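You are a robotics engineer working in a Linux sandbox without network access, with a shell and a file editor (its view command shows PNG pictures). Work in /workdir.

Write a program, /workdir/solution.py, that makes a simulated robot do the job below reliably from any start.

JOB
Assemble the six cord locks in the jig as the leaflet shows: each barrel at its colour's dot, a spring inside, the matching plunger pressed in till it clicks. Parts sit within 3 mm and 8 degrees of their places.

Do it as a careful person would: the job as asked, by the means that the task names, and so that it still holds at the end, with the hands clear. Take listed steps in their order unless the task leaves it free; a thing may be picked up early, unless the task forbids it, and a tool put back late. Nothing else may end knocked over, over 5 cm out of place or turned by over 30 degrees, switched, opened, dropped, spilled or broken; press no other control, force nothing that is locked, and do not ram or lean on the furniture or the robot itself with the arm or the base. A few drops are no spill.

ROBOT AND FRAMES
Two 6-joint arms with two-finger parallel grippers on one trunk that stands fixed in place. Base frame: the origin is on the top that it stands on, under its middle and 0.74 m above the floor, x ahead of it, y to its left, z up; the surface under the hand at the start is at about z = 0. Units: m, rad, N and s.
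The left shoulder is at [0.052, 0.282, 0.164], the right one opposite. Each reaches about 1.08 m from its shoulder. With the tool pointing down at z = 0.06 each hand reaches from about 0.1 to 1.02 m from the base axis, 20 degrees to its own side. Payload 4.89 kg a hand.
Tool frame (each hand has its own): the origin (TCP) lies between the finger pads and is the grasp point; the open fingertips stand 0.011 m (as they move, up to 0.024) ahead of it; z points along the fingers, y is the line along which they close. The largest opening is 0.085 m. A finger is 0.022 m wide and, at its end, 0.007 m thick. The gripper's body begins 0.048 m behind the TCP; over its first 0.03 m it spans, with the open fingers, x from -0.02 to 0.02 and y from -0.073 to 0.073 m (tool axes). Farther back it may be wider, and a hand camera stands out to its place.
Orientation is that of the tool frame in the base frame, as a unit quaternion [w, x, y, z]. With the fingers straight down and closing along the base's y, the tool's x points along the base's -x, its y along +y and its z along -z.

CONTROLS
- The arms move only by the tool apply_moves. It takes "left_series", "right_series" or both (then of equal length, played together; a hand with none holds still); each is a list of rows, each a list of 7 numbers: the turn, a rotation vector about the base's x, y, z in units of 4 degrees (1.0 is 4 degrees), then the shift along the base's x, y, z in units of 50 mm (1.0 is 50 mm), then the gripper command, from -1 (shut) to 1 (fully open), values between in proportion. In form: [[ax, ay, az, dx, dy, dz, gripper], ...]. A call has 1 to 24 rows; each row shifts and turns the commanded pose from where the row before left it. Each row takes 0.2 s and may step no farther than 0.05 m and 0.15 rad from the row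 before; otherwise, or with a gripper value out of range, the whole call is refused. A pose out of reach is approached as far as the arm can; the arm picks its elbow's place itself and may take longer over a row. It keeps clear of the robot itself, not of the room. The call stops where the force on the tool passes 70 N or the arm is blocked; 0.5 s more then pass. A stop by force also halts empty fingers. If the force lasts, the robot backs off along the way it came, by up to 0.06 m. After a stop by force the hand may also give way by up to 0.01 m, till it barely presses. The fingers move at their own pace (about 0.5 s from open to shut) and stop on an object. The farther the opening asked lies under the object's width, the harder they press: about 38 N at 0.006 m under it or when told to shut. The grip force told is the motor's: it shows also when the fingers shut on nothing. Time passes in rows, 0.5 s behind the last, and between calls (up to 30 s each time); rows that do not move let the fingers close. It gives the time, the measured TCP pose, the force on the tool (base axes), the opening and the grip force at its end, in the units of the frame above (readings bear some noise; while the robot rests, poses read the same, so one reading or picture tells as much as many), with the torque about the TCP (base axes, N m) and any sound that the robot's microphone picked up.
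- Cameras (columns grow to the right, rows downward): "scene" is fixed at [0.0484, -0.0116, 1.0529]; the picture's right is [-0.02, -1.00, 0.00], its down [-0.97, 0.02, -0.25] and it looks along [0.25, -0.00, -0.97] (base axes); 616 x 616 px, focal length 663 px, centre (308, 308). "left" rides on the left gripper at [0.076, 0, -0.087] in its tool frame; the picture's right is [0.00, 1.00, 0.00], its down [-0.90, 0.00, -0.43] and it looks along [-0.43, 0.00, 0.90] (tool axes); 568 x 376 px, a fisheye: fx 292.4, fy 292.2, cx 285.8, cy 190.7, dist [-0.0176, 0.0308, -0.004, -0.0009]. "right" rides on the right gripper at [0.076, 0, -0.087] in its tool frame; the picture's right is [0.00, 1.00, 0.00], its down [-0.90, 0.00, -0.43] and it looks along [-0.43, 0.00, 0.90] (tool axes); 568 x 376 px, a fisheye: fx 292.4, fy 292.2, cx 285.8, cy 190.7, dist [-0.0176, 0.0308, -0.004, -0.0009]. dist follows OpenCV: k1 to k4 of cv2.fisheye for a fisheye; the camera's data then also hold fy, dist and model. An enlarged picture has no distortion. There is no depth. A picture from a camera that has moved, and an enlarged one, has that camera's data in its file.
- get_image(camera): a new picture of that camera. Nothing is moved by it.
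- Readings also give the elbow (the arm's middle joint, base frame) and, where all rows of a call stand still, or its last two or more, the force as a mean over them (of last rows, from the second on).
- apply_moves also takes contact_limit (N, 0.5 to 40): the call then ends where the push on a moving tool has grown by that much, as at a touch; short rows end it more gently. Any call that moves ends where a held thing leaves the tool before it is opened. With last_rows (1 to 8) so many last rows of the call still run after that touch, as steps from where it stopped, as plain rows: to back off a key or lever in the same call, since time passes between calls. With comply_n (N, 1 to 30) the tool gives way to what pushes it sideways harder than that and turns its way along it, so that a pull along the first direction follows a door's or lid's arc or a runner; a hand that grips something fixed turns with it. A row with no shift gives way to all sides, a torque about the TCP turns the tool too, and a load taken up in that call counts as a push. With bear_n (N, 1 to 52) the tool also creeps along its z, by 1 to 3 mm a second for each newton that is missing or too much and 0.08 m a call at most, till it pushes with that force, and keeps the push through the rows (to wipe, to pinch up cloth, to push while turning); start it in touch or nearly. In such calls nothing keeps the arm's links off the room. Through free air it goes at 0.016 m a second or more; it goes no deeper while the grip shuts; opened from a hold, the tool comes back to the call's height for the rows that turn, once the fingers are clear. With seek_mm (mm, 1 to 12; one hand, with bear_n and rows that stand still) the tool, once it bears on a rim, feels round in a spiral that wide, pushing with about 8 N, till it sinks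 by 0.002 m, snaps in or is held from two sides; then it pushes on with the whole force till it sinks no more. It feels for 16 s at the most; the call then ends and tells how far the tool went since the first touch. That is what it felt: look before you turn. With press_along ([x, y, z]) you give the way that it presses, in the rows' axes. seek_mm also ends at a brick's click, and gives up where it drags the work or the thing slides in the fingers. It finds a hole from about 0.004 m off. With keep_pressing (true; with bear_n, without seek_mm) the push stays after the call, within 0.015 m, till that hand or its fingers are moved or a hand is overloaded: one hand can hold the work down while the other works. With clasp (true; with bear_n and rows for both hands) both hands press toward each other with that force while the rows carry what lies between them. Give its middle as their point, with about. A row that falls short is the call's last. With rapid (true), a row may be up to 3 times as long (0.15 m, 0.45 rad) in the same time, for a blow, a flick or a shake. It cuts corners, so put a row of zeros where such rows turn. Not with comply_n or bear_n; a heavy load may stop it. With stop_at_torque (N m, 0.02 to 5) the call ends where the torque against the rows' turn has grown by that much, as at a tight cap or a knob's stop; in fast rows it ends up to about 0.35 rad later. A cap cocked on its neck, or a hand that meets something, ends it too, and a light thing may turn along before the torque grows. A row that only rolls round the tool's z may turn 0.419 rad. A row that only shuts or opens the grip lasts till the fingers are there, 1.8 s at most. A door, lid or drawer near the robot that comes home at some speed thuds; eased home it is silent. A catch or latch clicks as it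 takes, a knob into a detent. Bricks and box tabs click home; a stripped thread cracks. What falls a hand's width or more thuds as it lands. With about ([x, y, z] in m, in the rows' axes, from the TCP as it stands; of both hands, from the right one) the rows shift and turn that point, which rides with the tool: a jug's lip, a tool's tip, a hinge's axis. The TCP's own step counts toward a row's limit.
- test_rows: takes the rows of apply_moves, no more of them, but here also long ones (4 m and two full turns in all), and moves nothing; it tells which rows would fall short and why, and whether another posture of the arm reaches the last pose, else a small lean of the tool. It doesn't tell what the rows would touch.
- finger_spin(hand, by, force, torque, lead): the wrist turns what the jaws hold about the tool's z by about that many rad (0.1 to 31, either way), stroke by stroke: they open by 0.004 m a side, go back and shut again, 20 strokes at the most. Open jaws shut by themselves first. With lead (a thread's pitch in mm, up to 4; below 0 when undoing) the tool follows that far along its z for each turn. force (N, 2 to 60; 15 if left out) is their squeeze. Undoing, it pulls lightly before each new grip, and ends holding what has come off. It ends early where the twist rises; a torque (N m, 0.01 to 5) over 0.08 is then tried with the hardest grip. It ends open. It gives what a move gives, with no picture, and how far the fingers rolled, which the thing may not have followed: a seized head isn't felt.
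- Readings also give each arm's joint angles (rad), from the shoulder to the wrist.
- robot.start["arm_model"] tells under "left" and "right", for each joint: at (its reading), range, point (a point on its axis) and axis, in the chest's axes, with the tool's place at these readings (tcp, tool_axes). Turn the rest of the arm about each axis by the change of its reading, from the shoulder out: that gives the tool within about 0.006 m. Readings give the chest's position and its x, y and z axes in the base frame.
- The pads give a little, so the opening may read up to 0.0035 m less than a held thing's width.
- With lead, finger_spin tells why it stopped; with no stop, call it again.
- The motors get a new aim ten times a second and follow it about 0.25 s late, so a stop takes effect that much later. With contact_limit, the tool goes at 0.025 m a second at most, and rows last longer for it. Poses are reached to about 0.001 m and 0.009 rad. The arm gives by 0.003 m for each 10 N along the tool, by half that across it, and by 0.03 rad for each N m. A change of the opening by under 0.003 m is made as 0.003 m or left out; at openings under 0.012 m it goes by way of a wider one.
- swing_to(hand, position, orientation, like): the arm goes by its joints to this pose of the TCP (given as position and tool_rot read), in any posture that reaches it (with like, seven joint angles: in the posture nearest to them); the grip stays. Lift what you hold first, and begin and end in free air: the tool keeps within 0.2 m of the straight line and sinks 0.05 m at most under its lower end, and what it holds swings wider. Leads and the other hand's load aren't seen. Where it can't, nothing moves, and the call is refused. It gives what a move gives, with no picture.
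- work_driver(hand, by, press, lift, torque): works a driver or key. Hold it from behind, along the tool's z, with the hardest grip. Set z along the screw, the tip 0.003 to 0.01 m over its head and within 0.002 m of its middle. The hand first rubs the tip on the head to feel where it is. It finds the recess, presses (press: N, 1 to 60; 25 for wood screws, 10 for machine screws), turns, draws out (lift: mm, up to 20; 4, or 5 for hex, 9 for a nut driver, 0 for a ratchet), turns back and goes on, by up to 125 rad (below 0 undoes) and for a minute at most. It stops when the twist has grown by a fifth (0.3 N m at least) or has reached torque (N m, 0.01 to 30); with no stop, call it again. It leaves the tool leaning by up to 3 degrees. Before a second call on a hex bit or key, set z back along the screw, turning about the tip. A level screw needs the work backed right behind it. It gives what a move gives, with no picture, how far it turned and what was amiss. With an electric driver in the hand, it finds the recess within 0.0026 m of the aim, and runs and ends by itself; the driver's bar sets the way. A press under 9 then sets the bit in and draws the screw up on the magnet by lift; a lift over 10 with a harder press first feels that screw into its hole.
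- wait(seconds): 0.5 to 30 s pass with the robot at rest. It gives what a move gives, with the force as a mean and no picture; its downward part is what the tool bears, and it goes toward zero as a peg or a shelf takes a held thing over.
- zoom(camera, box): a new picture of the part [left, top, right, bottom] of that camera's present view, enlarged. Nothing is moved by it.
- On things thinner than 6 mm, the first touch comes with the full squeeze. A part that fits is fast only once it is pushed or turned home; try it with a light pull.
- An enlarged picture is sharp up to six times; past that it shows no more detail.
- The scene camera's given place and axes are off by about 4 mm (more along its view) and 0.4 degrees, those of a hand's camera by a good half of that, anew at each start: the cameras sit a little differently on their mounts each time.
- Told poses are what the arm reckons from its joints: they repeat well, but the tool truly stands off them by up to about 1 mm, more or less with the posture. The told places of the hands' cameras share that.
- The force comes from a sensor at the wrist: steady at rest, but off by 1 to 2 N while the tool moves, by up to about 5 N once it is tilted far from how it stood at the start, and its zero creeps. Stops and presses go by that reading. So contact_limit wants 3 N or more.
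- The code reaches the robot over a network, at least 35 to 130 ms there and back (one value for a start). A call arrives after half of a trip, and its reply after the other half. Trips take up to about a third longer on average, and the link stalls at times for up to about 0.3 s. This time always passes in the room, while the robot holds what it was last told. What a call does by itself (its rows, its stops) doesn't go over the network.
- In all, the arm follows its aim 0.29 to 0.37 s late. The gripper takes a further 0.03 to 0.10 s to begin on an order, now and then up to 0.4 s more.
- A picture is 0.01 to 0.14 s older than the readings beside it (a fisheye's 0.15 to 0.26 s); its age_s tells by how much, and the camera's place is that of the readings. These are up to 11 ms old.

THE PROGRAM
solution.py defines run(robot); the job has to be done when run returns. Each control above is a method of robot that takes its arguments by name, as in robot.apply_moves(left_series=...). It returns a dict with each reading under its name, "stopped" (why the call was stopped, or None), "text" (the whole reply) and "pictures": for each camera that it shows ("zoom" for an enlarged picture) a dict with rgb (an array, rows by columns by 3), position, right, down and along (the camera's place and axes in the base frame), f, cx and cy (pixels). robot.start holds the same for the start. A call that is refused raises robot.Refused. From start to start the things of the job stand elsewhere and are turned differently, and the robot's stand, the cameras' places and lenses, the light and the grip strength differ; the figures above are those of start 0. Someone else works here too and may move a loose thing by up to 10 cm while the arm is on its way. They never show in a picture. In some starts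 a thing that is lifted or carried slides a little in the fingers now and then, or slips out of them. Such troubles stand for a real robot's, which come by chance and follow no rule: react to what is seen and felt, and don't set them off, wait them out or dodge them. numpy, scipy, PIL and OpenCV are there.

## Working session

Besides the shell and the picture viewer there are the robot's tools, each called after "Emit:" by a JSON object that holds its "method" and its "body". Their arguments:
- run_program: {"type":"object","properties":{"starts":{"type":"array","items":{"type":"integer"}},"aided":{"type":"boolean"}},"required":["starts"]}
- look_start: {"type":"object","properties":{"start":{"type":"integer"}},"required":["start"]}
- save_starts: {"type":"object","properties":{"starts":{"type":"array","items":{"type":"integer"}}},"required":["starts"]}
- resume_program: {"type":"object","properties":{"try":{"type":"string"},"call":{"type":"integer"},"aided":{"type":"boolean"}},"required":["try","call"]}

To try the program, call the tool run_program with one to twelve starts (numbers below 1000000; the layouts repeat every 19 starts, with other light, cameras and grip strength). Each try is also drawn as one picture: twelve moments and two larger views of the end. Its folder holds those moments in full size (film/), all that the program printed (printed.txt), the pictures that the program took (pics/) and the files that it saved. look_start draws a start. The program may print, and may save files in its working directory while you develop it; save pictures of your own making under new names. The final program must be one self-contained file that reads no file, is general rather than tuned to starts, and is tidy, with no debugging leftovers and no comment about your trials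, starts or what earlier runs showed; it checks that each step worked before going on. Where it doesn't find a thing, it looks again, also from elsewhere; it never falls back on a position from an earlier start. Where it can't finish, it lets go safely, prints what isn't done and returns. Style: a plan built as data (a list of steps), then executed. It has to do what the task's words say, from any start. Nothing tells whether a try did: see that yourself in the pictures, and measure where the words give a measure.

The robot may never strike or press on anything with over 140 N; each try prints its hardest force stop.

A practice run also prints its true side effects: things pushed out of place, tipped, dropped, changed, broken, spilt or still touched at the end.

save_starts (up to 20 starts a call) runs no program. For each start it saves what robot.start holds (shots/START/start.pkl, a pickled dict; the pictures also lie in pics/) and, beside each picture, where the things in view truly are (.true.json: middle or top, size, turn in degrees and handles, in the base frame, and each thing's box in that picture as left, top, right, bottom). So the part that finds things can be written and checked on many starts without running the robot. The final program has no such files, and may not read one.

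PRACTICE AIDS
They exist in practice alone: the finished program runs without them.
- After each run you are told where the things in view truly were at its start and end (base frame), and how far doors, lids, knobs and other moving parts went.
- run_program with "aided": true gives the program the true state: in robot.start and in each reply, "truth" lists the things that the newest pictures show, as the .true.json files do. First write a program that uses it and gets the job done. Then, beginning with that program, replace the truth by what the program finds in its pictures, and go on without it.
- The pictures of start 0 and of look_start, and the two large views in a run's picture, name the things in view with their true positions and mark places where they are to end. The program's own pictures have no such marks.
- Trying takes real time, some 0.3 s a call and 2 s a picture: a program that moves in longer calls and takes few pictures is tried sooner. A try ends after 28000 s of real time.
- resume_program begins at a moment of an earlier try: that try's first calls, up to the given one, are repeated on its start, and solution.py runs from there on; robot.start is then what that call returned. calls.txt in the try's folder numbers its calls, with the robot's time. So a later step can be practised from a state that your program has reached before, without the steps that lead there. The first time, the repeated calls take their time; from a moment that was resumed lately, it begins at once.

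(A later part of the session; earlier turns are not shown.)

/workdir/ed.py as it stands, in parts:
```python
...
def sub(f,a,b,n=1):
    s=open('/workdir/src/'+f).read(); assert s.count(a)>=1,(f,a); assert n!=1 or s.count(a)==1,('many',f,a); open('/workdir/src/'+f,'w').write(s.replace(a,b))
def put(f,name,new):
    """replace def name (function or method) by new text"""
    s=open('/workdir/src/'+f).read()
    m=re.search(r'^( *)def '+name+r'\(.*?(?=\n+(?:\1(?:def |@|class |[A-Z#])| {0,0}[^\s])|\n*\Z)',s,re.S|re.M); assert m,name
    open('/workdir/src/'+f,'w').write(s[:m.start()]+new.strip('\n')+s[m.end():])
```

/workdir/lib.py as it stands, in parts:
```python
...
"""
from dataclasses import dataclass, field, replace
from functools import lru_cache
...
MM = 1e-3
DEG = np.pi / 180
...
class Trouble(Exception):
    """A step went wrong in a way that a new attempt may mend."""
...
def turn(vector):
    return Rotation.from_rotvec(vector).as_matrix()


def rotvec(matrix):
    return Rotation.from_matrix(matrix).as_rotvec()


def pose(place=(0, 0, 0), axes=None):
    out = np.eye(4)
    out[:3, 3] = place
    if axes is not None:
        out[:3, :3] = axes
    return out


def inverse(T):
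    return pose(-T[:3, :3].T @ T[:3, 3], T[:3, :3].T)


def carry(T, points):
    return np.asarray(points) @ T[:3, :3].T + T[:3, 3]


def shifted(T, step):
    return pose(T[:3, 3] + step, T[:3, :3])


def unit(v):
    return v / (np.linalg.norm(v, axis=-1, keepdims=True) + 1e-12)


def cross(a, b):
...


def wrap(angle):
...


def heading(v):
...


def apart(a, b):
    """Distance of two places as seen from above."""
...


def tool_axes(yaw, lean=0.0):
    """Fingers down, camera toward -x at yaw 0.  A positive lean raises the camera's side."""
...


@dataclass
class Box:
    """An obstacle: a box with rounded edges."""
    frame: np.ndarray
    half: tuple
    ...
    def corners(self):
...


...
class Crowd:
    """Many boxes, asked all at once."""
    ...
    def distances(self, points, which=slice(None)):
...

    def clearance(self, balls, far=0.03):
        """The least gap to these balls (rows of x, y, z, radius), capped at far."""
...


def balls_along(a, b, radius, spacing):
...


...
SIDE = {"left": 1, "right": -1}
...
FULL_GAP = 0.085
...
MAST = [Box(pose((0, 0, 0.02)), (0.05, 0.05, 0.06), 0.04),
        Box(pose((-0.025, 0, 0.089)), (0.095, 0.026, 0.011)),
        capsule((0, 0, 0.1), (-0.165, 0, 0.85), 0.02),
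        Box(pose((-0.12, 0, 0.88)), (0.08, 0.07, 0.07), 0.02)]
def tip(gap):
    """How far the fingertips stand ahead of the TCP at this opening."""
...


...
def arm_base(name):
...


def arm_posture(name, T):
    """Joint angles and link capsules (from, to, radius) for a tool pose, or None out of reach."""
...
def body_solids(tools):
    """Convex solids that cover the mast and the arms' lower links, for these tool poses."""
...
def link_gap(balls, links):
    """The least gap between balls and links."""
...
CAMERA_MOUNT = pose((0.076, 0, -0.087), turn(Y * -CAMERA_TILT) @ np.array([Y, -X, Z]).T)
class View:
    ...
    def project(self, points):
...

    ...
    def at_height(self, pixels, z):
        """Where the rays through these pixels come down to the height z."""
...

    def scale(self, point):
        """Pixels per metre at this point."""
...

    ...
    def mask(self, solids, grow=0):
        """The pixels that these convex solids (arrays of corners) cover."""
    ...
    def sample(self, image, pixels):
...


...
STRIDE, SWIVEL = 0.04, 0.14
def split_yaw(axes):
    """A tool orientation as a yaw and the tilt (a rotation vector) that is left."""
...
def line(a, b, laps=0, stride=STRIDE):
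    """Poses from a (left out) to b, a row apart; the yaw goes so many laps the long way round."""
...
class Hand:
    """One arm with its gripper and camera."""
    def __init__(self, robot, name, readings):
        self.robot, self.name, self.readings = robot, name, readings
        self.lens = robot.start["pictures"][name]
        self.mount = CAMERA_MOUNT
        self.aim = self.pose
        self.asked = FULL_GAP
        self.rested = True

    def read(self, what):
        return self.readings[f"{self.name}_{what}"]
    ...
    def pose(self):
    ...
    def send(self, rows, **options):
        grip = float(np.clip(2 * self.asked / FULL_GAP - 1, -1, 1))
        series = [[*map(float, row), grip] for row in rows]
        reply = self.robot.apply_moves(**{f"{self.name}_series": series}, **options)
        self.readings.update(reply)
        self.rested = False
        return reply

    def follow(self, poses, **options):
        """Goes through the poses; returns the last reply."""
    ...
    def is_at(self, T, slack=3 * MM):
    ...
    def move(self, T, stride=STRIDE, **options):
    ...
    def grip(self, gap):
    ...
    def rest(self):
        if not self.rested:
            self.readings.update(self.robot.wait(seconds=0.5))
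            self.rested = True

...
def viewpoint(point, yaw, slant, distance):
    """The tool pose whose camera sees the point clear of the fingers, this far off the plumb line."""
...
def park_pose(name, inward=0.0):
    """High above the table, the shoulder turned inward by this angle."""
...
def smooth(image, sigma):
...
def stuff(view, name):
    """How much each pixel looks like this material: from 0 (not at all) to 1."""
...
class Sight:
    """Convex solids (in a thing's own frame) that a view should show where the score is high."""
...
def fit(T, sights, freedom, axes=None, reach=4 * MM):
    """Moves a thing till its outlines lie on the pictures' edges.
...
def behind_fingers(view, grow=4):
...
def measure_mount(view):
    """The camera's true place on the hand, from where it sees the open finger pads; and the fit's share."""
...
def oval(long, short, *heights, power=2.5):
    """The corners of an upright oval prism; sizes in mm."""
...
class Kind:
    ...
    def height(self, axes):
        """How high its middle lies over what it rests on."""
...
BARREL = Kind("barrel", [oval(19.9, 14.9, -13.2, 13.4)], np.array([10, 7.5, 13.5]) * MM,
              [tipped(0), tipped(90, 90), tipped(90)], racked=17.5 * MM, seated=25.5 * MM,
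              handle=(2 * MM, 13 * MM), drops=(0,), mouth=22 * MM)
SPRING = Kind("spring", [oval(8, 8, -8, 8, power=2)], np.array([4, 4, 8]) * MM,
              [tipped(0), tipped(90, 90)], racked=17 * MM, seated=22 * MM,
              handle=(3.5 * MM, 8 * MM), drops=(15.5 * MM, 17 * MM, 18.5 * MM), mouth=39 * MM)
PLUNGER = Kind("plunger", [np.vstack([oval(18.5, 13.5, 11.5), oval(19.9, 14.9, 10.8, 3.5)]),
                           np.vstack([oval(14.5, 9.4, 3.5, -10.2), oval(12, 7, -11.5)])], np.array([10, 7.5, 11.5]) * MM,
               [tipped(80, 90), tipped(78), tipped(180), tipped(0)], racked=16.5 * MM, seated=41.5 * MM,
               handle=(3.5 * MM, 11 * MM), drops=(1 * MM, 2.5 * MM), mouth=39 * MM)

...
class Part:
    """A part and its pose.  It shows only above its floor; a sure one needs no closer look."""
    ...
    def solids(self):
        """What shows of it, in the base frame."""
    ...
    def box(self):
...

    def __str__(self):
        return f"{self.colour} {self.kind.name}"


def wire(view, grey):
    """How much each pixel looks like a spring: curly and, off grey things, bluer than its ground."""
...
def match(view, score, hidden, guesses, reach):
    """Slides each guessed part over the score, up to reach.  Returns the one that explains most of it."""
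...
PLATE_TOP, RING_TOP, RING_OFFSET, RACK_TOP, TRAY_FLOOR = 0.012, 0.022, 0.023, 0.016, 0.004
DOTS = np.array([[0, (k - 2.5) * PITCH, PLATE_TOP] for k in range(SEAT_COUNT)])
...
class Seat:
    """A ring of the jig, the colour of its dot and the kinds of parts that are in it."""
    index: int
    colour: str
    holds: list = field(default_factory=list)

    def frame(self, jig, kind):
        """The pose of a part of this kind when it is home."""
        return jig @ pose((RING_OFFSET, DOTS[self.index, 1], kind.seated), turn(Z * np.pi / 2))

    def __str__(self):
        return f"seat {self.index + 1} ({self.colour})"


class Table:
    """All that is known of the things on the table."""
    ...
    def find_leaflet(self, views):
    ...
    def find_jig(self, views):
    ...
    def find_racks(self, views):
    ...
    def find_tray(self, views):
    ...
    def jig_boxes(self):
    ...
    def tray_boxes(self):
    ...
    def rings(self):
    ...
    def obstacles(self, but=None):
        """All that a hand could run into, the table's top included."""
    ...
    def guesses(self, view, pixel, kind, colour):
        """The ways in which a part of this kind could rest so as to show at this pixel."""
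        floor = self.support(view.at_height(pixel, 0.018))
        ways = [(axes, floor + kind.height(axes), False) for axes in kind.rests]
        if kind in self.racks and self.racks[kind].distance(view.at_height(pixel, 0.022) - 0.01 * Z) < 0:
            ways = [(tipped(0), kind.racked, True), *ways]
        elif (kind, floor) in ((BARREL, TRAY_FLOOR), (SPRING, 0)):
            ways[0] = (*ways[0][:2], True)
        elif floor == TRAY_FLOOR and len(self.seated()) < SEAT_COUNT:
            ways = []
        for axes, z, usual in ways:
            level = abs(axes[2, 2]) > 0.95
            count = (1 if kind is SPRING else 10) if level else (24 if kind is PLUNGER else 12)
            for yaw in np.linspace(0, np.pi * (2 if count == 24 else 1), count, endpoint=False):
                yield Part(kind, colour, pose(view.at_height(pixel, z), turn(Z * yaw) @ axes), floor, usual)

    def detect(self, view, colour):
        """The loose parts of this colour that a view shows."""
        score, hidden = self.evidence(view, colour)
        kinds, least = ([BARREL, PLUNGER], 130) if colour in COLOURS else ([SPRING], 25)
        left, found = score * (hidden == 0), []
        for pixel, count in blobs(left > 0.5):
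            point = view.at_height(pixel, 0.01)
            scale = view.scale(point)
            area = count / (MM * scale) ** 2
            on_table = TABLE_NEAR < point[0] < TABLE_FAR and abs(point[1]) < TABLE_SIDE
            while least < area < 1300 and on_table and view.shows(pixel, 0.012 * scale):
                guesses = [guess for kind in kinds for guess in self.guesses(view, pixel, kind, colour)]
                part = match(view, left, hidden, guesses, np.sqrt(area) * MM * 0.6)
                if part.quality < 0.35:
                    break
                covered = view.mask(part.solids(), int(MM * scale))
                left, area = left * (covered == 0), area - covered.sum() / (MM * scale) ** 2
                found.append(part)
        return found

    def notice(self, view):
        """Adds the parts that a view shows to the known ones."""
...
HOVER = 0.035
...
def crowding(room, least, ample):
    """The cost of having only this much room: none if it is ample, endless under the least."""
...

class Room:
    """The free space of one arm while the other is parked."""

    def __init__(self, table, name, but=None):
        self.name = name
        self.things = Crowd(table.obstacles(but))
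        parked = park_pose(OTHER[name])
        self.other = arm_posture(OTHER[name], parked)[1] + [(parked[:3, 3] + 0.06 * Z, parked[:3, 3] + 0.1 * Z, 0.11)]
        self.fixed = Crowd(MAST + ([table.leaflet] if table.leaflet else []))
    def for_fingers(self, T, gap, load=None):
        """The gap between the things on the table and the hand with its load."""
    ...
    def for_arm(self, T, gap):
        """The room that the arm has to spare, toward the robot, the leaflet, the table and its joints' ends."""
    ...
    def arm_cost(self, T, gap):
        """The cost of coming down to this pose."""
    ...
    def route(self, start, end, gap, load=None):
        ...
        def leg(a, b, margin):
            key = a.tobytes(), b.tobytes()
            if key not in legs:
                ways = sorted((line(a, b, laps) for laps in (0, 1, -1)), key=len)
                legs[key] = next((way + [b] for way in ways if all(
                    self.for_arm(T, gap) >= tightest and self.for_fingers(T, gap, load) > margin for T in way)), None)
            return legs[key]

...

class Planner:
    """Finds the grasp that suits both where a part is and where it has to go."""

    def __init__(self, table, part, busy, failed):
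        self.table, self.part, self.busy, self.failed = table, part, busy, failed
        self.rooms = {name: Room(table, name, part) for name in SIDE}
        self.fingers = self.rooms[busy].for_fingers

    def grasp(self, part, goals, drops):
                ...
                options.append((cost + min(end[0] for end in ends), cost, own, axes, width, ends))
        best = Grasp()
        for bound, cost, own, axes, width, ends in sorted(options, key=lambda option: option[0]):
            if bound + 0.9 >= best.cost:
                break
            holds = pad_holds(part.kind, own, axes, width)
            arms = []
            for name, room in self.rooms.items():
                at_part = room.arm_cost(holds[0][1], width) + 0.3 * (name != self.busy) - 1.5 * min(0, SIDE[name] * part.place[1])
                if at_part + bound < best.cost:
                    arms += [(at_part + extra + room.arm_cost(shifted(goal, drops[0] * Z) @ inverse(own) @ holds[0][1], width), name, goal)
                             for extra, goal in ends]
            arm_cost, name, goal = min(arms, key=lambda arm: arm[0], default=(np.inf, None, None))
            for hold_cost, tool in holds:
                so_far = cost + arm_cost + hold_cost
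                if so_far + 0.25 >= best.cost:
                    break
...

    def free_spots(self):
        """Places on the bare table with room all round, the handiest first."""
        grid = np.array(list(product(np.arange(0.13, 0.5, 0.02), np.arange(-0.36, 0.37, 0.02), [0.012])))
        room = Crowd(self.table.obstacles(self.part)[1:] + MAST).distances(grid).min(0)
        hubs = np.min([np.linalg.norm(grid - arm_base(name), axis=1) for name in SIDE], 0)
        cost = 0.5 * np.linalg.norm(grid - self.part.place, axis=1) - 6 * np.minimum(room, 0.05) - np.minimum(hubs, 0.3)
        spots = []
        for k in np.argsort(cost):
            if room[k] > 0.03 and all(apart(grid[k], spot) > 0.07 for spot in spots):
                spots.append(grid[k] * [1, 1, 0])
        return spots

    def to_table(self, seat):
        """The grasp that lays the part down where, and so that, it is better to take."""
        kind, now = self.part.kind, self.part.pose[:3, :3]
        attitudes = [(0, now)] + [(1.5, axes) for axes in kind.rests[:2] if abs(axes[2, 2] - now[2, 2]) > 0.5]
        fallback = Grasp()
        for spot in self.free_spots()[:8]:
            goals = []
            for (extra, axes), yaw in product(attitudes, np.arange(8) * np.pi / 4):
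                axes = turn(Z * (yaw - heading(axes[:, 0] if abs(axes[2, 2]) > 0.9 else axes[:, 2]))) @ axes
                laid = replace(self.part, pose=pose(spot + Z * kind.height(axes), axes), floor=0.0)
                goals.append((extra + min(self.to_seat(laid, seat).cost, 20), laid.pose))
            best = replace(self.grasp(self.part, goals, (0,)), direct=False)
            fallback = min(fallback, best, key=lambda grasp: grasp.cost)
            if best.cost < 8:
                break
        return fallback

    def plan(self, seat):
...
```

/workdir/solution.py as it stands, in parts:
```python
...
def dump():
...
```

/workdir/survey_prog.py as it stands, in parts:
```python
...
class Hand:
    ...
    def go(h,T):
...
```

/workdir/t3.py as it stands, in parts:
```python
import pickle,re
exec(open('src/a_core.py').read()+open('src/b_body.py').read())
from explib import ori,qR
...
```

View /workdir/v/a.png

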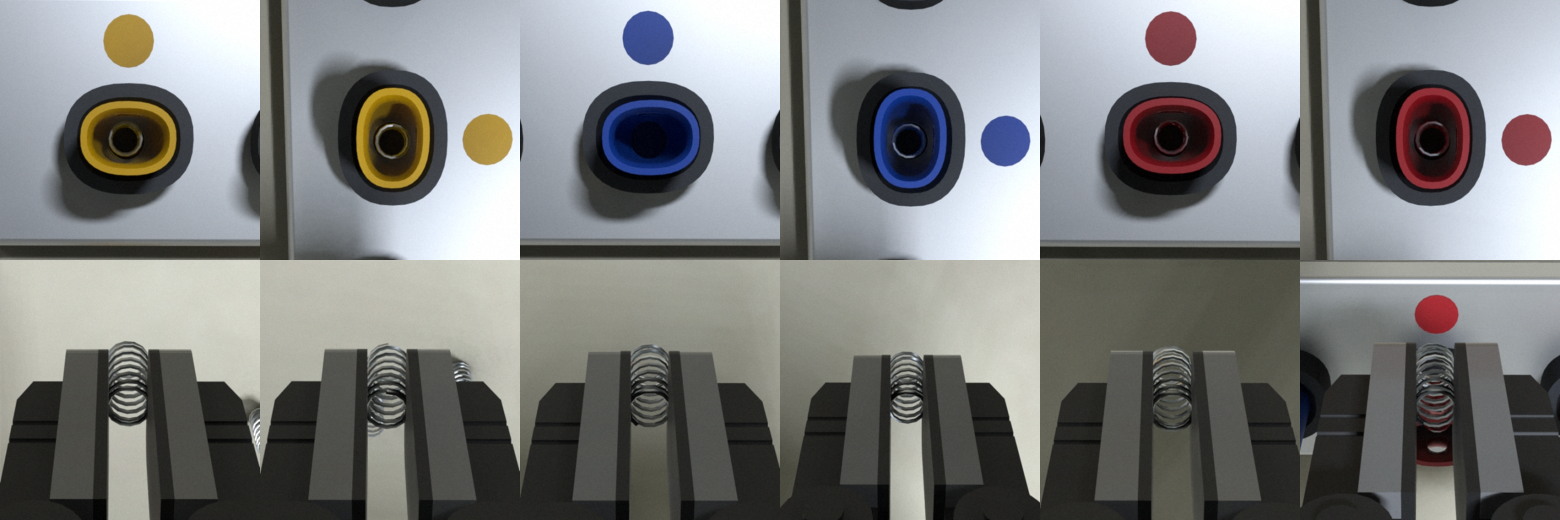

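```bash
cd /workdir && python3 - <<'EOF'
from ed import *
sub('h_plan.py','''                legs[key] = next((way + [b] for way in ways if all(
                    self.for_arm(T, gap) >= tightest and self.for_fingers(T, gap, load) > margin for T in way)), None)
''','''                legs[key] = next((way + [b] for way in ways if all(self.for_arm(T, gap) >= tightest for T in way) and all(
                    self.for_fingers(T, gap, load) > margin
                    for p, q in zip([a] + way, way) for T in line(p, q, stride=STRIDE if margin < 0.005 else 0.014))), None)
''')
sub('h_plan.py','''

@dataclass
class Grasp:''','''

def vantage(table, hand, point, slants, distances, yaw=None, unlike=()):
    """The name of a hand and a pose from which it sees the point, not from the sides in unlike."""
    rooms = {name: Room(table, name) for name in SIDE}
    yaw = split_yaw(hand.aim[:3, :3])[0] if yaw is None else yaw
    options = []
    for name, (i, slant), (j, distance), k in product(SIDE, enumerate(slants), enumerate(distances), range(-3, 5)):
        T = viewpoint(point, yaw + k * np.pi / 4, slant, distance)
        toward = unit(carry(T, CAMERA_MOUNT[:3, 3]) - point)
        if all(toward @ unit(eye - point) < np.cos(40 * DEG) for eye in unlike):
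            options.append((0.15 * i + 0.7 * j + 0.2 * abs(k) + hand_cost(name, hand.name, point), name, T, toward * distance))
    best = (np.inf, None, None)
    for cost, name, T, ray in sorted(options, key=lambda option: option[0]):
        if cost >= best[0]:
            break
        room = rooms[name]
        cost += crowding(room.for_arm(T, hand.gap), 0.002, 0.015) + np.where(room.for_fingers(T, hand.gap) < 0.01, np.inf, 0)
        if cost < best[0]:
            sight = balls_along(point + 0.018 * unit(ray), point + 0.8 * ray, 0, 0.008)
            free = min(room.things.clearance(sight), room.fixed.clearance(sight), link_gap(sight, room.other + arm_posture(name, T)[1][:5]))
            best = min(best, (cost + 3 * np.clip(1 - free / 0.004, 0, 1), name, T), key=lambda option: option[0])
    if best[1] is None:
        raise Trouble("no hand can get a look at it")
    return best[1:]


@dataclass
class Grasp:''')
sub('h_plan.py','''class Room:''','''def hand_cost(name, busy, place):
    """The busy hand is preferred, but not for the far side of the table."""
    return 0.3 * (name != busy) + 2.5 * max(0, -SIDE[name] * place[1])


class Room:''')
sub('h_plan.py','+ 0.3 * (name != self.busy) - 1.5 * min(0, SIDE[name] * part.place[1])','+ hand_cost(name, self.busy, part.place)')
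# guesses by attitude
sub('g_table.py','''            for yaw in np.linspace(0, np.pi * (2 if count == 24 else 1), count, endpoint=False):
                yield Part(kind, colour, pose(view.at_height(pixel, z), turn(Z * yaw) @ axes), floor, usual)
''','''            yield [Part(kind, colour, pose(view.at_height(pixel, z), turn(Z * yaw) @ axes), floor, usual)
                   for yaw in np.linspace(0, np.pi * (2 if count == 24 else 1), count, endpoint=False)]
''')
sub('g_table.py','"""The ways in which a part of this kind could rest so as to show at this pixel."""','"""For each way in which a part could rest so as to show at this pixel: the part in all its turns."""')
sub('g_table.py','guesses = [guess for kind in kinds for guess in self.guesses(view, pixel, kind, colour)]','guesses = [guess for kind in kinds for way in self.guesses(view, pixel, kind, colour) for guess in way]')
sub('g_table.py','''    def __str__(self):
        return f"seat''','''    def colour_of(self, kind):
        return "steel" if kind is SPRING else self.colour

    def __str__(self):
        return f"seat''')
sub('g_table.py','''    holds: list = field(default_factory=list)
''','''    holds: list = field(default_factory=list)
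    clicked: bool = False
''')
sub('d_motion.py','''        self.readings.update(reply)
        self.rested = False
''','''        self.readings.update(reply)
        self.snaps += "snap" in str(reply.get("heard"))
        self.rested = False
''')
sub('d_motion.py','''        self.rested = True

    def read''','''        self.snaps = 0
        self.rested = True

    def read''')
sub('d_motion.py','''            self.readings.update(self.robot.wait(seconds=0.5))
''','''            reply = self.robot.wait(seconds=0.5)
            self.readings.update(reply)
            self.snaps += "snap" in str(reply.get("heard"))
''')
EOF
mv src/h_plan.py src/i_plan.py
cat > src/h_close.py <<'EOF'


# ---------------------------------------------------------------- close looks

def around(point, half):
    return Box(pose(point), np.full(3, half)).corners()


def evidence_for(table, part, view):
    """The score for a part in a view, and the mask of what could hide it or be taken for it."""
    score, hidden = table.evidence(view, part.colour)
    others = [other for other in table.parts if other is not part and apart(other.place, part.place) < 0.1 and
              (other.colour == part.colour or np.linalg.norm(other.place - view.eye) < np.linalg.norm(part.place - view.eye))]
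    hidden = hidden | view.mask([solid for other in others for solid in other.solids()], int(2 * MM * view.scale(part.place)))
    walls = [box.corners() for box in (*table.racks.values(), *table.jig_boxes()[:1], *table.tray_boxes()[1:], *table.rings())
             if np.min(box.distance(part.place + np.linspace(0, 0.06, 13)[:, None] * unit(view.eye - part.place) * [1, 1, 0] - part.place * Z + part.floor * Z + MM * Z)) < 8 * MM
             and 2 * box.half[2] > part.floor + MM and box.distance(view.eye * [1, 1, 0] + part.place * 0) < 9
             and box.distance(part.place + 3 * MM * unit(view.eye - part.place) * [1, 1, 0]) < box.distance(part.place)]
    return score, hidden | view.mask(walls)


def overlap(part, views, evidence):
    """How well the part's outline and the patches in the views cover each other, from 0 to 1."""
    both = either = 0
    for view, (score, hidden) in zip(views, evidence):
        inside, patch = view.mask(part.solids()) > 0, score > 0.3
        near = view.mask([around(view.focus, 0.014)]) > hidden
        both += np.sum(inside & patch & near)
        either += np.sum((inside | patch) & near)
    return both / max(either, 1)


def crossing(eyes, points):
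    """Where the lines from the eyes through the points come closest to each other."""
    across = [np.eye(3) - np.outer(ray, ray) for ray in unit(np.subtract(points, eyes))]
    return np.linalg.solve(sum(across), sum(matrix @ eye for matrix, eye in zip(across, eyes)))


def identify(table, part, views):
    """What lies near the part's place and how, from two views.  Its quality tells how well that fits."""
    evidence = [evidence_for(table, part, view) for view in views]
    found = []
    for kind in [SPRING] if part.kind is SPRING else [BARREL, PLUNGER]:
        for way in table.guesses(views[0], views[0].project(part.place), kind, part.colour):
            way = [replace(guess, pose=pose((*part.place[:2], guess.place[2]), guess.pose[:3, :3])) for guess in way]
            matches = [match(view, *seen, way, 0.012) for view, seen in zip(views, evidence)]
            place = crossing([view.eye for view in views], [guess.place for guess in matches])
            for guess in matches:
                for resting, start in ((True, (*place[:2], guess.place[2])), (False, place)):
                    guess = replace(guess, pose=pose(start, guess.pose[:3, :3]))
                    found.append((overlap(guess, views, evidence), resting, guess))
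    results = []
    for _, resting, guess in sorted(found, key=lambda entry: -entry[0])[:8]:
        if resting:
            roll = 0.1 if abs(guess.pose[2, 2]) < 0.9 else 0
            freedom, axes = [3 * MM, 3 * MM, 0.2 * MM, roll, 0, 0.3], turn(Z * heading(guess.pose[:3, 2] + 1e-9 * X))
        else:
            freedom, axes = [3 * MM] * 3 + [0.2] * 3, None
        T, _ = fit(guess.pose, [guess.sight(view, *seen) for view, seen in zip(views, evidence)], freedom, axes, reach=3 * MM)
        guess = replace(guess, pose=T, sure=True)
        results.append(replace(guess, quality=overlap(guess, views, evidence) - (0 if resting else 0.1 if guess.kind is SPRING else 0.025)))
    return max(results, key=lambda guess: guess.quality, default=replace(part, quality=0.0))


def refit(table, part, view):
    """The part as a view from just above it shows it.  Its quality tells whether it is still there."""
    score, hidden = evidence_for(table, part, view)
    turns = (0,) if part.kind is SPRING and part.upright else (0, 8, -8, 16, -16)
    guess = match(view, score, hidden, [replace(part, pose=pose(part.place, turn(Z * angle * DEG) @ part.pose[:3, :3])) for angle in turns], 7 * MM)
    T, _ = fit(guess.pose, [guess.sight(view, score, hidden)], [2 * MM, 2 * MM, 0.1 * MM, 0, 0, 0.15 * (len(turns) > 1)], reach=2.5 * MM)
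    guess = replace(guess, pose=T)
    inside = view.mask(guess.solids()) > hidden
    return replace(guess, quality=float(np.sum(score[inside] > 0.3) / max(inside.sum(), 0.2 * view.mask(guess.solids()).sum(), 1)))


def in_fingers(table, part, held, view):
    """Where a held part sits in the tool frame, and the share of its outline that shows this."""
    guess = replace(part, pose=view.tool @ held, floor=0.0)
    hidden = behind_fingers(view)
    if part.kind is SPRING:
        score = wire(view, np.ones_like(hidden))
    else:
        score, hidden = table.evidence(view, part.colour)
    T, share = fit(guess.pose, [guess.sight(view, score, hidden)], [1 * MM, 0.3 * MM, 1 * MM, 0, 0.04, 0.05], view.tool[:3, :3], reach=5 * MM)
    return inverse(view.tool) @ T, share


def seat_in_view(table, seat, view, load):
    """How the seat has to be shifted to agree with a view from just above it, past the load's solids."""
    near = [other for other in table.seats if abs(other.index - seat.index) <= 1]
    grow = int(1.5 * MM * view.scale(view.focus))
    hidden = behind_fingers(view) | view.mask(load, grow)
    standing = {other: view.mask([solid for part in table.seated(other) for solid in part.solids()], grow) for other in near}
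    covered = hidden | np.max(list(standing.values()), 0) | view.mask([ring.corners() for ring in table.rings()])
    sights = [Sight(view, [oval(12, 12, 0, power=2) + DOTS[other.index]], stuff(view, other.colour), covered) for other in near]
    if BARREL in seat.holds:
        barrel = table.seated(seat)[0]
        hidden = hidden | np.max([standing[other] for other in near if other is not seat], 0)
        hidden |= view.mask([carry(table.jig, sight.solids[0]) for sight in sights], grow) & ~view.mask(barrel.solids())
        hidden |= view.mask([carry(barrel.pose, oval(23, 18, -5, -1))], grow) & ~view.mask([carry(barrel.pose, oval(24, 19, 5, 16))])
        sights.append(Sight(view, [carry(inverse(table.jig), solid) for solid in barrel.solids()], stuff(view, seat.colour), hidden))
    T, share = fit(table.jig, sights, [1.5 * MM, 1.5 * MM, 0.3 * MM, 0, 0, 0.003], reach=4 * MM)
    home = inverse(table.jig) @ seat.frame(table.jig, BARREL)
    return ((T @ home)[:3, 3] - (table.jig @ home)[:3, 3]) * [1, 1, 0] * (share > 0.4), share


def seat_content(table, seat, view):
    """The topmost part that a view from straight above shows in a seat, if it sits there as it should."""
    barrel = Part(BARREL, seat.colour, seat.frame(table.jig, BARREL), BARREL.seated + 12 * MM)
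    T, share = fit(barrel.pose, [barrel.sight(view, stuff(view, seat.colour))], [2 * MM, 2 * MM, 0, 0, 0, 0.1], reach=3 * MM)
    angle = np.linspace(0, 2 * np.pi, 48, endpoint=False)
    circle = np.c_[np.cos(angle), np.sin(angle), np.zeros(48)]
    rgb = smooth(view.rgb.astype(np.float32), 1.0)

    def shade(points):
        return view.sample(rgb, view.project(carry(T, points)))

    rim, middle = np.median(shade(oval(18.4, 13.4, 13.4)), 0), np.median(shade(2.5 * MM * circle + 13.4 * MM * Z), 0)
    centres = np.array(list(product(np.arange(-4, 4.1, 0.4), np.arange(-2, 2.1, 0.4), [4.5]))) * MM
    inner, on, outer = (shade(centres[:, None] + radius * MM * circle)[..., np.argmin(rim)] for radius in (2.5, 3.6, 4.7))
    ring = np.max(np.mean(np.clip(on - np.maximum(inner, outer), -10, 10), 1))
    off = apart(T[:3, 3], barrel.place), np.linalg.norm(rotvec(T[:3, :3] @ barrel.pose[:3, :3].T))
    DEBUG(f'content {seat.index} share {share:.2f} off {off[0] * 1000:.1f} {off[1] / DEG:.0f} dark {middle.max() / rim.max():.2f} ring {ring:.1f}')
    if share < 0.6 or off[0] > 3 * MM or off[1] > 8 * DEG:
        return None
    return PLUNGER if middle.max() > 0.75 * rim.max() else SPRING if ring > 2 else BARREL
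EOF
cat > src/j_work.py <<'EOF'


# ---------------------------------------------------------------- the hands at work

ATTEMPTS = 8
SQUEEZE = {BARREL: 4.5 * MM, SPRING: 3 * MM, PLUNGER: 6 * MM}
FEELS = np.array([(0, 0), (1.8, 0), (-1.8, 0), (0, 1.5), (0, -1.5), (3.5, 0), (-3.5, 0)]) * MM


class Bench:
    """Both hands and what they know of the table.  One works while the other is parked."""

    def __init__(self, robot):
        readings = dict(robot.start)
        self.hands = {name: Hand(robot, name, readings) for name in SIDE}
        self.hand = self.hands["right"]
        self.table = Table()
        self.load = self.grasp = None
        self.failed, self.empty = [], []
        self.given_up = Counter()

    # -- moving and looking

    def travel(self, T, name=None):
        if name not in (None, self.hand.name):
            self.travel(park_pose(self.hand.name))
            self.hand = self.hands[name]
        load = None
        if self.load:
            load = np.c_[carry(self.grasp.held, Box(pose(), self.load.kind.half).corners()), np.full(8, 2 * MM)]
        route = Room(self.table, self.hand.name).route(self.hand.aim, T, self.hand.gap, load)
        if route is None:
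            raise Trouble("there is no free way for the arm")
        self.hand.follow(route)
        self.check_grip()
        if not self.hand.is_at(T):
            raise Trouble("the arm fell short")

    def lower(self, T, limit):
        """Comes down to the pose, or till something is felt; returns how far it stayed above."""
        self.hand.move(T, stride=5 * MM, contact_limit=limit)
        self.hand.rest()
        self.check_grip()
        return self.hand.pose[2, 3] - T[2, 3]

    def lift(self, height=HOVER):
        self.hand.move(shifted(self.hand.aim, height * Z))
        self.check_grip()

    def check_grip(self):
        if self.load and (self.hand.read("finger_force") < 4 or abs(self.hand.gap - self.grasp.width) > 3.5 * MM):
            self.load = None
            raise Trouble("it is not in the fingers")

    def look(self, points=None):
        view = self.hand.look(points)
        view.body = body_solids({name: hand.pose for name, hand in self.hands.items()})
        return view

    def look_at(self, points, slants, distances, **wishes):
        name, T = vantage(self.table, self.hand, np.mean(points, 0), np.array(slants) * DEG, distances, **wishes)
        self.travel(T, name)
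        return self.look(points)

    # -- finding things

    def get_ready(self):
        """Parks the hands, finds where their cameras sit, and finds the leaflet that stands in their way."""
        for hand in self.hands.values():
            hand.grip(FULL_GAP)
            hand.follow(line(hand.aim, shifted(hand.aim, 0.1 * Z)) + line(shifted(hand.aim, 0.1 * Z), park_pose(hand.name)))
        views = []
        for hand in self.hands.values():
            hand.mount, share = measure_mount(hand.look(carry(hand.pose, [[0, 0.06, 0.012], [0, -0.06, 0.012]])))
            DEBUG(f'mount {(hand.mount - CAMERA_MOUNT)[:3, 3] * 1000} {share:.2f}')
            views.append(hand.look())
        self.table.find_leaflet(views)
        if self.table.leaflet is None:
            raise Trouble("the leaflet is not to be seen")

    def tile(self, x, y, half, **how):
        return self.look_at(np.array([[x + dx, y + dy, 0] for dx, dy in product((-half, half), repeat=2)]), **how)

    def survey(self):
        """Looks over the whole table and notes afresh what lies where."""
        views = []
        for k, y in enumerate((-0.46, -0.23, 0.0, 0.21, 0.42)[::-SIDE[self.hand.name]]):
            for x, slant in ((0.15, -15), (0.43, 12))[::1 if k % 2 else -1]:
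                views.append(self.tile(x, y, 0.15, slants=[slant], distances=[0.47, 0.55], yaw=0))
        if not self.table.seats:
            self.table.find_jig(views)
        if not self.table.seats:
            raise Trouble("the jig is not to be seen")
        self.table.find_racks(views)
        self.table.find_tray(views)
        self.table.parts = []
        for view in views:
            self.table.notice(view)

    def candidates(self):
        return [part for part in self.table.parts if sum(apart(part.place, place) < 0.01 for place in self.empty) < 2]

    def lacking(self):
        wanted = Counter((kind, seat.colour_of(kind)) for seat in self.table.seats for kind in KINDS if kind not in seat.holds)
        return wanted - Counter((part.kind, part.colour) for part in self.candidates())

    def search(self, near):
        """Looks for the parts that are lacking, ever more closely and from other sides."""
        self.survey()
        for seat in self.table.seats:
            if (SPRING, "steel") in self.lacking() and seat.holds == [BARREL]:
                self.note(seat, SPRING)
        places = sorted(product(np.arange(0.06, 0.62, 0.17), np.arange(-0.51, 0.52, 0.17)), key=lambda place: apart(place, near))
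        for slant, (x, y) in product((5, 25, -25), places):
            if not self.lacking() - self.given_up:
                return
            DEBUG(f'search {x:.2f} {y:.2f} for {[(k.name, c) for k, c in self.lacking()]}')
            with suppress(Trouble):
                self.table.notice(self.tile(x, y, 0.1, slants=[slant, 0], distances=[0.34, 0.45, 0.55], yaw=heading((x + 0.2, y - 0.01)) * (slant > 5)))
        self.given_up = self.lacking()

    def inspect(self, part):
        """Looks at a part from two sides and notes how it lies."""
        how = dict(slants=[25, -25, 12, 35], distances=[0.21, 0.27, 0.35])
        first = self.look_at(around(part.place, 0.018), **how)
        second = self.look_at(around(part.place, 0.018), unlike=[first.eye], **how)
        found = identify(self.table, part, [first, second])
        DEBUG(f'inspect {part} -> {found} {found.place * 1000} axis {found.pose[:3, 2]} x {found.pose[:3, 0]} q {found.quality:.2f}')
        self.table.parts.remove(part)
        if found.quality < (0.4 if found.kind is SPRING else 0.6):
            self.empty.append(part.place)
            raise Trouble(f"the {part} is not where it seemed to be")
        self.table.parts.append(found)
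        return found

    def choose(self, kind, seat):
        """The surest part that suits the seat, with its pose well known."""
        while True:
            parts = [part for part in self.candidates() if part.colour == seat.colour_of(kind) and (part.kind is kind or not part.sure)]
            if not parts:
                self.given_up, self.empty = Counter(), []
                raise Trouble(f"no {seat.colour_of(kind)} {kind.name} is to be found")
            part = min(parts, key=lambda part: (part.kind is not kind, sum(apart(T[:3, 3], part.place) < 0.04 for T in self.failed),
                                                not part.sure, -part.quality))
            part = part if part.sure else self.inspect(part)
            if part.kind is kind:
                return part

    def note(self, seat, kind):
        """Looks into a seat; notes and returns whether a part of this kind sits in it."""
        view = self.look_at(around(seat.frame(self.table.jig, BARREL)[:3, 3] + 0.01 * Z, 0.012), [0], [0.18, 0.24, 0.32])
        if seat_content(self.table, seat, view) is kind:
            seat.holds.append(kind)
        return kind in seat.holds

    # -- handling parts

    def pick(self, part, grasp):
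        self.failed.append(grasp.tool)
        self.travel(shifted(grasp.tool, HOVER * Z), grasp.hand) if grasp.hand != self.hand.name and False else None
        if grasp.hand != self.hand.name:
            self.travel(park_pose(grasp.hand), grasp.hand)
        self.hand.grip(grasp.opening)
        self.travel(shifted(grasp.tool, HOVER * Z))
        seen = refit(self.table, part, self.look(around(part.place, 0.018)))
        DEBUG(f'refit {(seen.place - part.place) * 1000} {rotvec(seen.pose[:3, :3] @ part.pose[:3, :3].T)[2] / DEG:.0f} q {seen.quality:.2f}')
        self.table.parts.remove(part)
        if seen.quality < 0.6:
            self.empty.append(part.place)
            raise Trouble(f"the {part} is no longer there")
        tool = seen.pose @ inverse(part.pose) @ grasp.tool
        self.hand.move(shifted(tool, 0.6 * HOVER * Z))
        short = self.lower(tool, 5)
        if short > 1.5 * MM:
            self.table.parts.append(replace(seen, sure=False))
            self.lift()
            raise Trouble(f"the fingers met something {short / MM:.0f} mm too early")
        self.hand.grip(grasp.width - SQUEEZE[part.kind])
        self.hand.rest()
        slip = (inverse(self.hand.pose) @ tool)[:3, 3] * [1, 0, 1]
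        self.load, self.grasp = seen, replace(grasp, held=shifted(grasp.held, slip))
        DEBUG(f'grip gap {self.hand.gap * 1000:.1f} of {grasp.width * 1000:.1f} F {self.hand.read("finger_force")} off {slip * 1000}')
        self.check_grip()
        self.lift()
        self.failed.pop()

    def let_go(self):
        self.load = None
        self.hand.grip(self.grasp.width + 8 * MM)
        self.lift()

    def lay_down(self):
        """Lays the load on the table where the grasp has it go."""
        tool = self.grasp.goal @ inverse(self.grasp.held)
        self.travel(shifted(tool, HOVER * Z))
        self.lower(shifted(tool, -0.5 * MM * Z), 3)
        part = replace(self.load, pose=self.grasp.goal, floor=0.0, sure=False)
        self.let_go()
        self.table.parts.append(part)

    def insert(self, seat):
        """Sets the load into the seat, feeling round for the mouth if it meets the rim."""
        kind, goal = self.load.kind, self.grasp.goal
        to_mouth = kind.mouth - (goal[2, 3] - kind.half[2])
        for _ in range(3):
            self.travel(shifted(goal @ inverse(self.grasp.held), HOVER * Z))
            load = replace(self.load, pose=self.hand.pose @ self.grasp.held, floor=0.0)
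            view = self.look(np.vstack([around(load.place, 0.016), around(goal[:3, 3] * [1, 1, 0] + 0.02 * Z, 0.024)]))
            held, share = in_fingers(self.table, load, self.grasp.held, view)
            DEBUG(f'held {(held - self.grasp.held)[:3, 3] * 1000} {rotvec(held[:3, :3] @ self.grasp.held[:3, :3].T) / DEG} share {share:.2f}')
            if share > 0.5:
                self.grasp.held = held
            shift, share = seat_in_view(self.table, seat, view, replace(load, pose=view.tool @ self.grasp.held).solids())
            DEBUG(f'seat {shift * 1000} share {share:.2f}')
            tool = shifted(goal, shift) @ inverse(self.grasp.held)
            along = unit((goal[:3, 3] - view.eye) * [1, 1, 0])
            for ahead, aside in FEELS:
                aim = shifted(tool, ahead * along + aside * cross(Z, along))
                self.hand.move(shifted(aim, (to_mouth + 5 * MM) * Z))
                beyond = 0 if kind is SPRING else MM
                short = self.lower(shifted(aim, -beyond * Z), 4 if kind is SPRING else 5) - beyond
                DEBUG(f'feel {ahead * 1000} {aside * 1000} short {short * 1000:.1f} of {to_mouth * 1000:.1f}')
                if short < to_mouth - 5.5 * MM:
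                    return self.let_go()
                self.lift(to_mouth + 5 * MM - short)
        raise Trouble("it does not go in")

    def recover(self):
        """Leaves the hand empty and in free air."""
        if self.load:
            with suppress(Trouble):
                self.put_aside()
        self.load = None
        if self.hand.aim[2, 3] < 0.07:
            self.hand.grip(max(self.hand.asked, self.hand.gap + 8 * MM))
            self.lift(0.075 - self.hand.aim[2, 3])

    def put_aside(self):
        room = Room(self.table, self.hand.name)
        carried = self.hand.aim @ self.grasp.held
        for spot, yaw in product(free_spots(self.table, carried[:3, 3]), (0, 45, -45, 90, -90, 180)):
            axes = turn(Z * yaw * DEG) @ carried[:3, :3]
            goal = pose(spot + Z * self.load.kind.height(axes), axes)
            tool = goal @ inverse(self.grasp.held)
            if room.arm_cost(tool, self.hand.gap) < 2 and room.for_fingers(shifted(tool, 5 * MM * Z), self.hand.gap + 8 * MM) > 3 * MM:
                self.grasp.goal = goal
                return self.lay_down()

    # -- the steps of the plan

    def fit_part(self, kind, seat):
        """Brings a part of this kind into the seat; returns whether it sits there."""
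        if self.lacking() - self.given_up:
            self.search(self.hand.aim[:3, 3])
        if kind in seat.holds:
            return True
        part = self.choose(kind, seat)
        grasp = Planner(self.table, part, self.hand.name, self.failed).plan(seat)
        if grasp.cost == np.inf:
            self.failed.append(part.pose)
            part.sure = False
            raise Trouble(f"the {part} cannot be gripped where it lies")
        DEBUG(f'{part} for {seat} at {part.place * 1000} {grasp.hand} c{grasp.cost:.1f} {DESC(grasp.tool)}>{DESC(grasp.goal @ inverse(grasp.held))} {"" if grasp.direct else "STAGE"}')
        self.pick(part, grasp)
        if not grasp.direct:
            self.lay_down()
            return False
        snaps = self.hand.snaps
        try:
            self.insert(seat)
        except Trouble:
            if self.load or apart(self.hand.pose[:3, 3], grasp.goal[:3, 3]) > 0.04:
                raise
            self.recover()
        seat.clicked = self.hand.snaps > snaps
        if not self.note(seat, kind):
            raise Trouble("it does not sit in its seat")
        return True

    def press(self, kind, seat):
        """Presses the plunger with the shut fingertips; returns whether it has clicked."""
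        top = seat.frame(self.table.jig, kind)[:3, 3] + Z * (kind.half[2] + tip(0))
        yaw = split_yaw(self.hand.aim[:3, :3])[0]
        rooms = {name: Room(self.table, name) for name in SIDE}
        _, name, k = min((rooms[name].arm_cost(pose(top, tool_axes(k * np.pi / 2)), 0) + hand_cost(name, self.hand.name, top)
                          + 0.1 * abs(wrap(k * np.pi / 2 - yaw)), name, k) for name, k in product(SIDE, range(4)))
        tool = pose(top, tool_axes(k * np.pi / 2))
        self.travel(shifted(tool, 0.02 * Z), name)
        self.hand.grip(0.0)
        snaps = self.hand.snaps
        short = self.lower(shifted(tool, -3 * MM * Z), 4) - 3 * MM
        for force in (20, 35, 50):
            if self.hand.snaps == snaps and not seat.clicked:
                self.hand.send([[0] * 6] * 8, bear_n=force)
                self.hand.aim = self.hand.pose
                DEBUG(f'press {seat.index} touch {short * 1000:.1f} force {force} {self.hand.read("force")} depth {(self.hand.pose[2, 3] - top[2]) * 1000:.1f} snaps {self.hand.snaps - snaps}')
        self.lift(0.025)
        seat.clicked |= self.hand.snaps > snaps
        if not seat.clicked:
            raise Trouble("it did not click")
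        return True


def make_plan(seats):
    """The leaflet's steps: what to do, with which kind of part, at which seat, and what must be in it by then."""
    stages = [(Bench.fit_part, BARREL, []), (Bench.fit_part, SPRING, [BARREL]),
              (Bench.fit_part, PLUNGER, [BARREL, SPRING]), (Bench.press, PLUNGER, [BARREL, SPRING, PLUNGER])]
    return [(action, kind, seat, needs) for action, kind, needs in stages for seat in seats]


def attempt(bench, name, action):
    """Repeats an action till it says that it is done, or gives it up."""
    for _ in range(ATTEMPTS):
        try:
            if action():
                return True
        except Trouble as trouble:
            print(f"{name}: {trouble}")
            bench.recover()
    return False


def run(robot):
    bench = Bench(robot)
    bench.get_ready()
    bench.survey()
    undone = []
    for action, kind, seat, needs in make_plan(bench.table.seats):
        name = f"{action.__name__.replace('_part', '')} the {kind.name} at {seat}"
        if not (all(need in seat.holds for need in needs) and attempt(bench, name, lambda: action(bench, kind, seat))):
            undone.append(name)
    bench.travel(park_pose(bench.hand.name))
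    print("Not done: " + "; ".join(undone) if undone else "All six cord locks are assembled.")
EOF
python3 - <<'EOF'
import sys; sys.path.insert(0,'/workdir')
from ed import *
sub('a_core.py','from dataclasses','from collections import Counter\nfrom contextlib import suppress\nfrom dataclasses')
sub('f_parts.py','''mouth=39 * MM)


@dataclass''','''mouth=39 * MM)
KINDS = (BARREL, SPRING, PLUNGER)


@dataclass''')
put('g_table.py','seated','''
    def seated(self, *seats):
        """The barrels and plungers in these seats, or in all."""
        return [Part(kind, seat.colour, seat.frame(self.jig, kind), RING_TOP)
                for seat in seats or self.seats for kind in seat.holds if kind is not SPRING]
''')
s=open('/workdir/src/i_plan.py').read()
a=s.index('    def free_spots'); b=s.index('    def to_table')
s=s[:a]+s[b:]
s=s.replace('self.free_spots()[:8]','free_spots(self.table, self.part.place, self.part)[:8]')
s=s.replace('class Planner:','''def free_spots(table, near, but=None):
    """Places on the bare table with room all round, the handiest first."""
    grid = np.array(list(product(np.arange(0.13, 0.5, 0.02), np.arange(-0.36, 0.37, 0.02), [0.012])))
    room = Crowd(table.obstacles(but)[1:] + MAST).distances(grid).min(0)
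    hubs = np.min([np.linalg.norm(grid - arm_base(name), axis=1) for name in SIDE], 0)
    cost = 0.5 * np.linalg.norm(grid - near, axis=1) - 6 * np.minimum(room, 0.05) - np.minimum(hubs, 0.3)
    spots = []
    for k in np.argsort(cost):
        if room[k] > 0.03 and all(apart(grid[k], spot) > 0.07 for spot in spots):
            spots.append(grid[k] * [1, 1, 0])
    return spots


class Planner:''')
open('/workdir/src/i_plan.py','w').write(s)
sub('j_work.py','''        self.travel(shifted(grasp.tool, HOVER * Z), grasp.hand) if grasp.hand != self.hand.name and False else None
''','')
put('h_close.py','evidence_for','''
def evidence_for(table, part, view):
    """The score for a part in a view, and the mask of what could hide it or be taken for it."""
    score, hidden = table.evidence(view, part.colour)
    toward = unit(view.eye - part.place)
    others = [solid for other in table.parts if other is not part and
              (other.colour == part.colour or (other.place - part.place) @ toward > 0) for solid in other.solids()]
    walls = [box.corners() for box in (*table.racks.values(), *table.jig_boxes()[:1], *table.tray_boxes()[1:], *table.rings())
             if 2 * box.half[2] > part.floor + MM and box.distance(part.place + toward * [MM, MM, 0]) < box.distance(part.place)]
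    return score, hidden | view.mask(others, int(2 * MM * view.scale(part.place))) | view.mask(walls)
''')
EOF
cat > dev_log.py <<'EOF'


import pickle,sys,time,traceback
np.set_printoptions(precision=1,suppress=True,linewidth=200)
VIEWS=[]; LOG=[]; STATE={}
def DEBUG(s):
    b=STATE.get('bench'); LOG.append(f"[{b.hand.readings['t']:.0f} v{len(VIEWS)-1} c{STATE.get('calls',0)}] {s}")
def DESC(T):
    y,t=split_yaw(T[:3,:3]); return f"{wrap(y)/DEG:.0f}/{t[1]/DEG:.0f}"
_print=print
def print(*a):
    _print(*a); DEBUG('!! '+' '.join(map(str,a)))
_init=Bench.__init__
class _Robot:
    def __init__(s,r): s.r=r; s.start=r.start; s.Refused=r.Refused
    def __getattr__(s,n):
        def f(**k):
            STATE['calls']=STATE.get('calls',0)+1
            r=getattr(s.r,n)(**k); STATE['truth']=r.get('truth') if r.get('pictures') else STATE.get('truth')
            if r.get('heard') or (r.get('stopped') and 'as much as was asked' not in r['stopped']): DEBUG(f">> {n} heard={r.get('heard')} stopped={r.get('stopped')}")
            return r
        return f
def _new(self,robot): _init(self,_Robot(robot)); STATE['bench']=self
Bench.__init__=_new
def pack(tb):
    return dict(jig=tb.jig,tray=tb.tray,racks={k.name:(b.frame,b.half) for k,b in tb.racks.items()},leaflet=(tb.leaflet.frame,tb.leaflet.half) if tb.leaflet else None,
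      parts=[(p.kind.name,p.colour,p.pose,p.floor,p.sure,p.quality) for p in tb.parts],seats=[(s.colour,[k.name for k in s.holds]) for s in tb.seats])
_look=Hand.look
def _logged(self,points=None):
    v=_look(self,points); b=STATE['bench']; f=sys._getframe(1); names=[]
    while f: names.append(f.f_code.co_name); f=f.f_back
    tag=[n for n in names if n not in('look','look_at','tile')][0]
    g=b.grasp
    VIEWS.append(dict(hand=self.name,picture={k:(x if k!='rgb' else cv2.imencode('.png',x)[1]) for k,x in v.picture.items()},tool=v.tool,mount=v.mount,gap=v.gap,focus=v.focus,tag=tag,t=self.readings['t'],table=pack(b.table),truth=STATE.get('truth'),
       load=(b.load.kind.name,b.load.colour,g.held,g.goal) if b.load else None)); return v
Hand.look=_logged
_run=run
def run(robot):
    t0=time.time()
    try: _run(robot)
    except Exception: LOG.append(traceback.format_exc()); _print(traceback.format_exc()[-900:])
    LOG.append(f'real {time.time()-t0:.0f} cpu {time.process_time():.0f}')
    pickle.dump(VIEWS,open('views.pkl','wb')); open('log.txt','w').write('\n'.join(LOG)+'\n')
EOF
cat >> off.py <<'EOF'
KINDS=(BARREL,SPRING,PLUNGER); KN={k.name:k for k in KINDS}
def DEBUG(s): print(s)
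def unpack(d):
    tb=Table(); tb.jig=d['jig']; tb.tray=d['tray']
    tb.racks={KN[n]:Box(*v) for n,v in d['racks'].items()}; tb.leaflet=Box(*d['leaflet']) if d['leaflet'] else None
    tb.seats=[Seat(k,c,[KN[n] for n in h]) for k,(c,h) in enumerate(d.get('seats') or [(c,[]) for c in ['yellow','yellow','blue','blue','red','red']])] if tb.jig is not None else []
    tb.parts=[Part(KN[k],c,T,f,s,q) for k,c,T,f,s,q in d['parts']]
    return tb
def stored(i): return unpack(pickle.load(open('/workdir/tables.pkl','rb'))[i])
def loadrun(d):
    d=d if d.startswith('/') or d.startswith('runs') else sorted(glob.glob(f'/workdir/runs/*_start{d}'))[-1]
    V=load(d)
    for v,e in zip(V,pickle.load(open(d+'/views.pkl','rb'))): v.table=unpack(e['table']); v.truth=e['truth']; v.load=e['load']
    return V
EOF
./build.sh dev_log.py && python3 -c "exec(open('solution.py').read())" && python3 -m pyflakes solution.py 2>/dev/null | head; wc -l lib.py
```

```text
1642 lib.py
```

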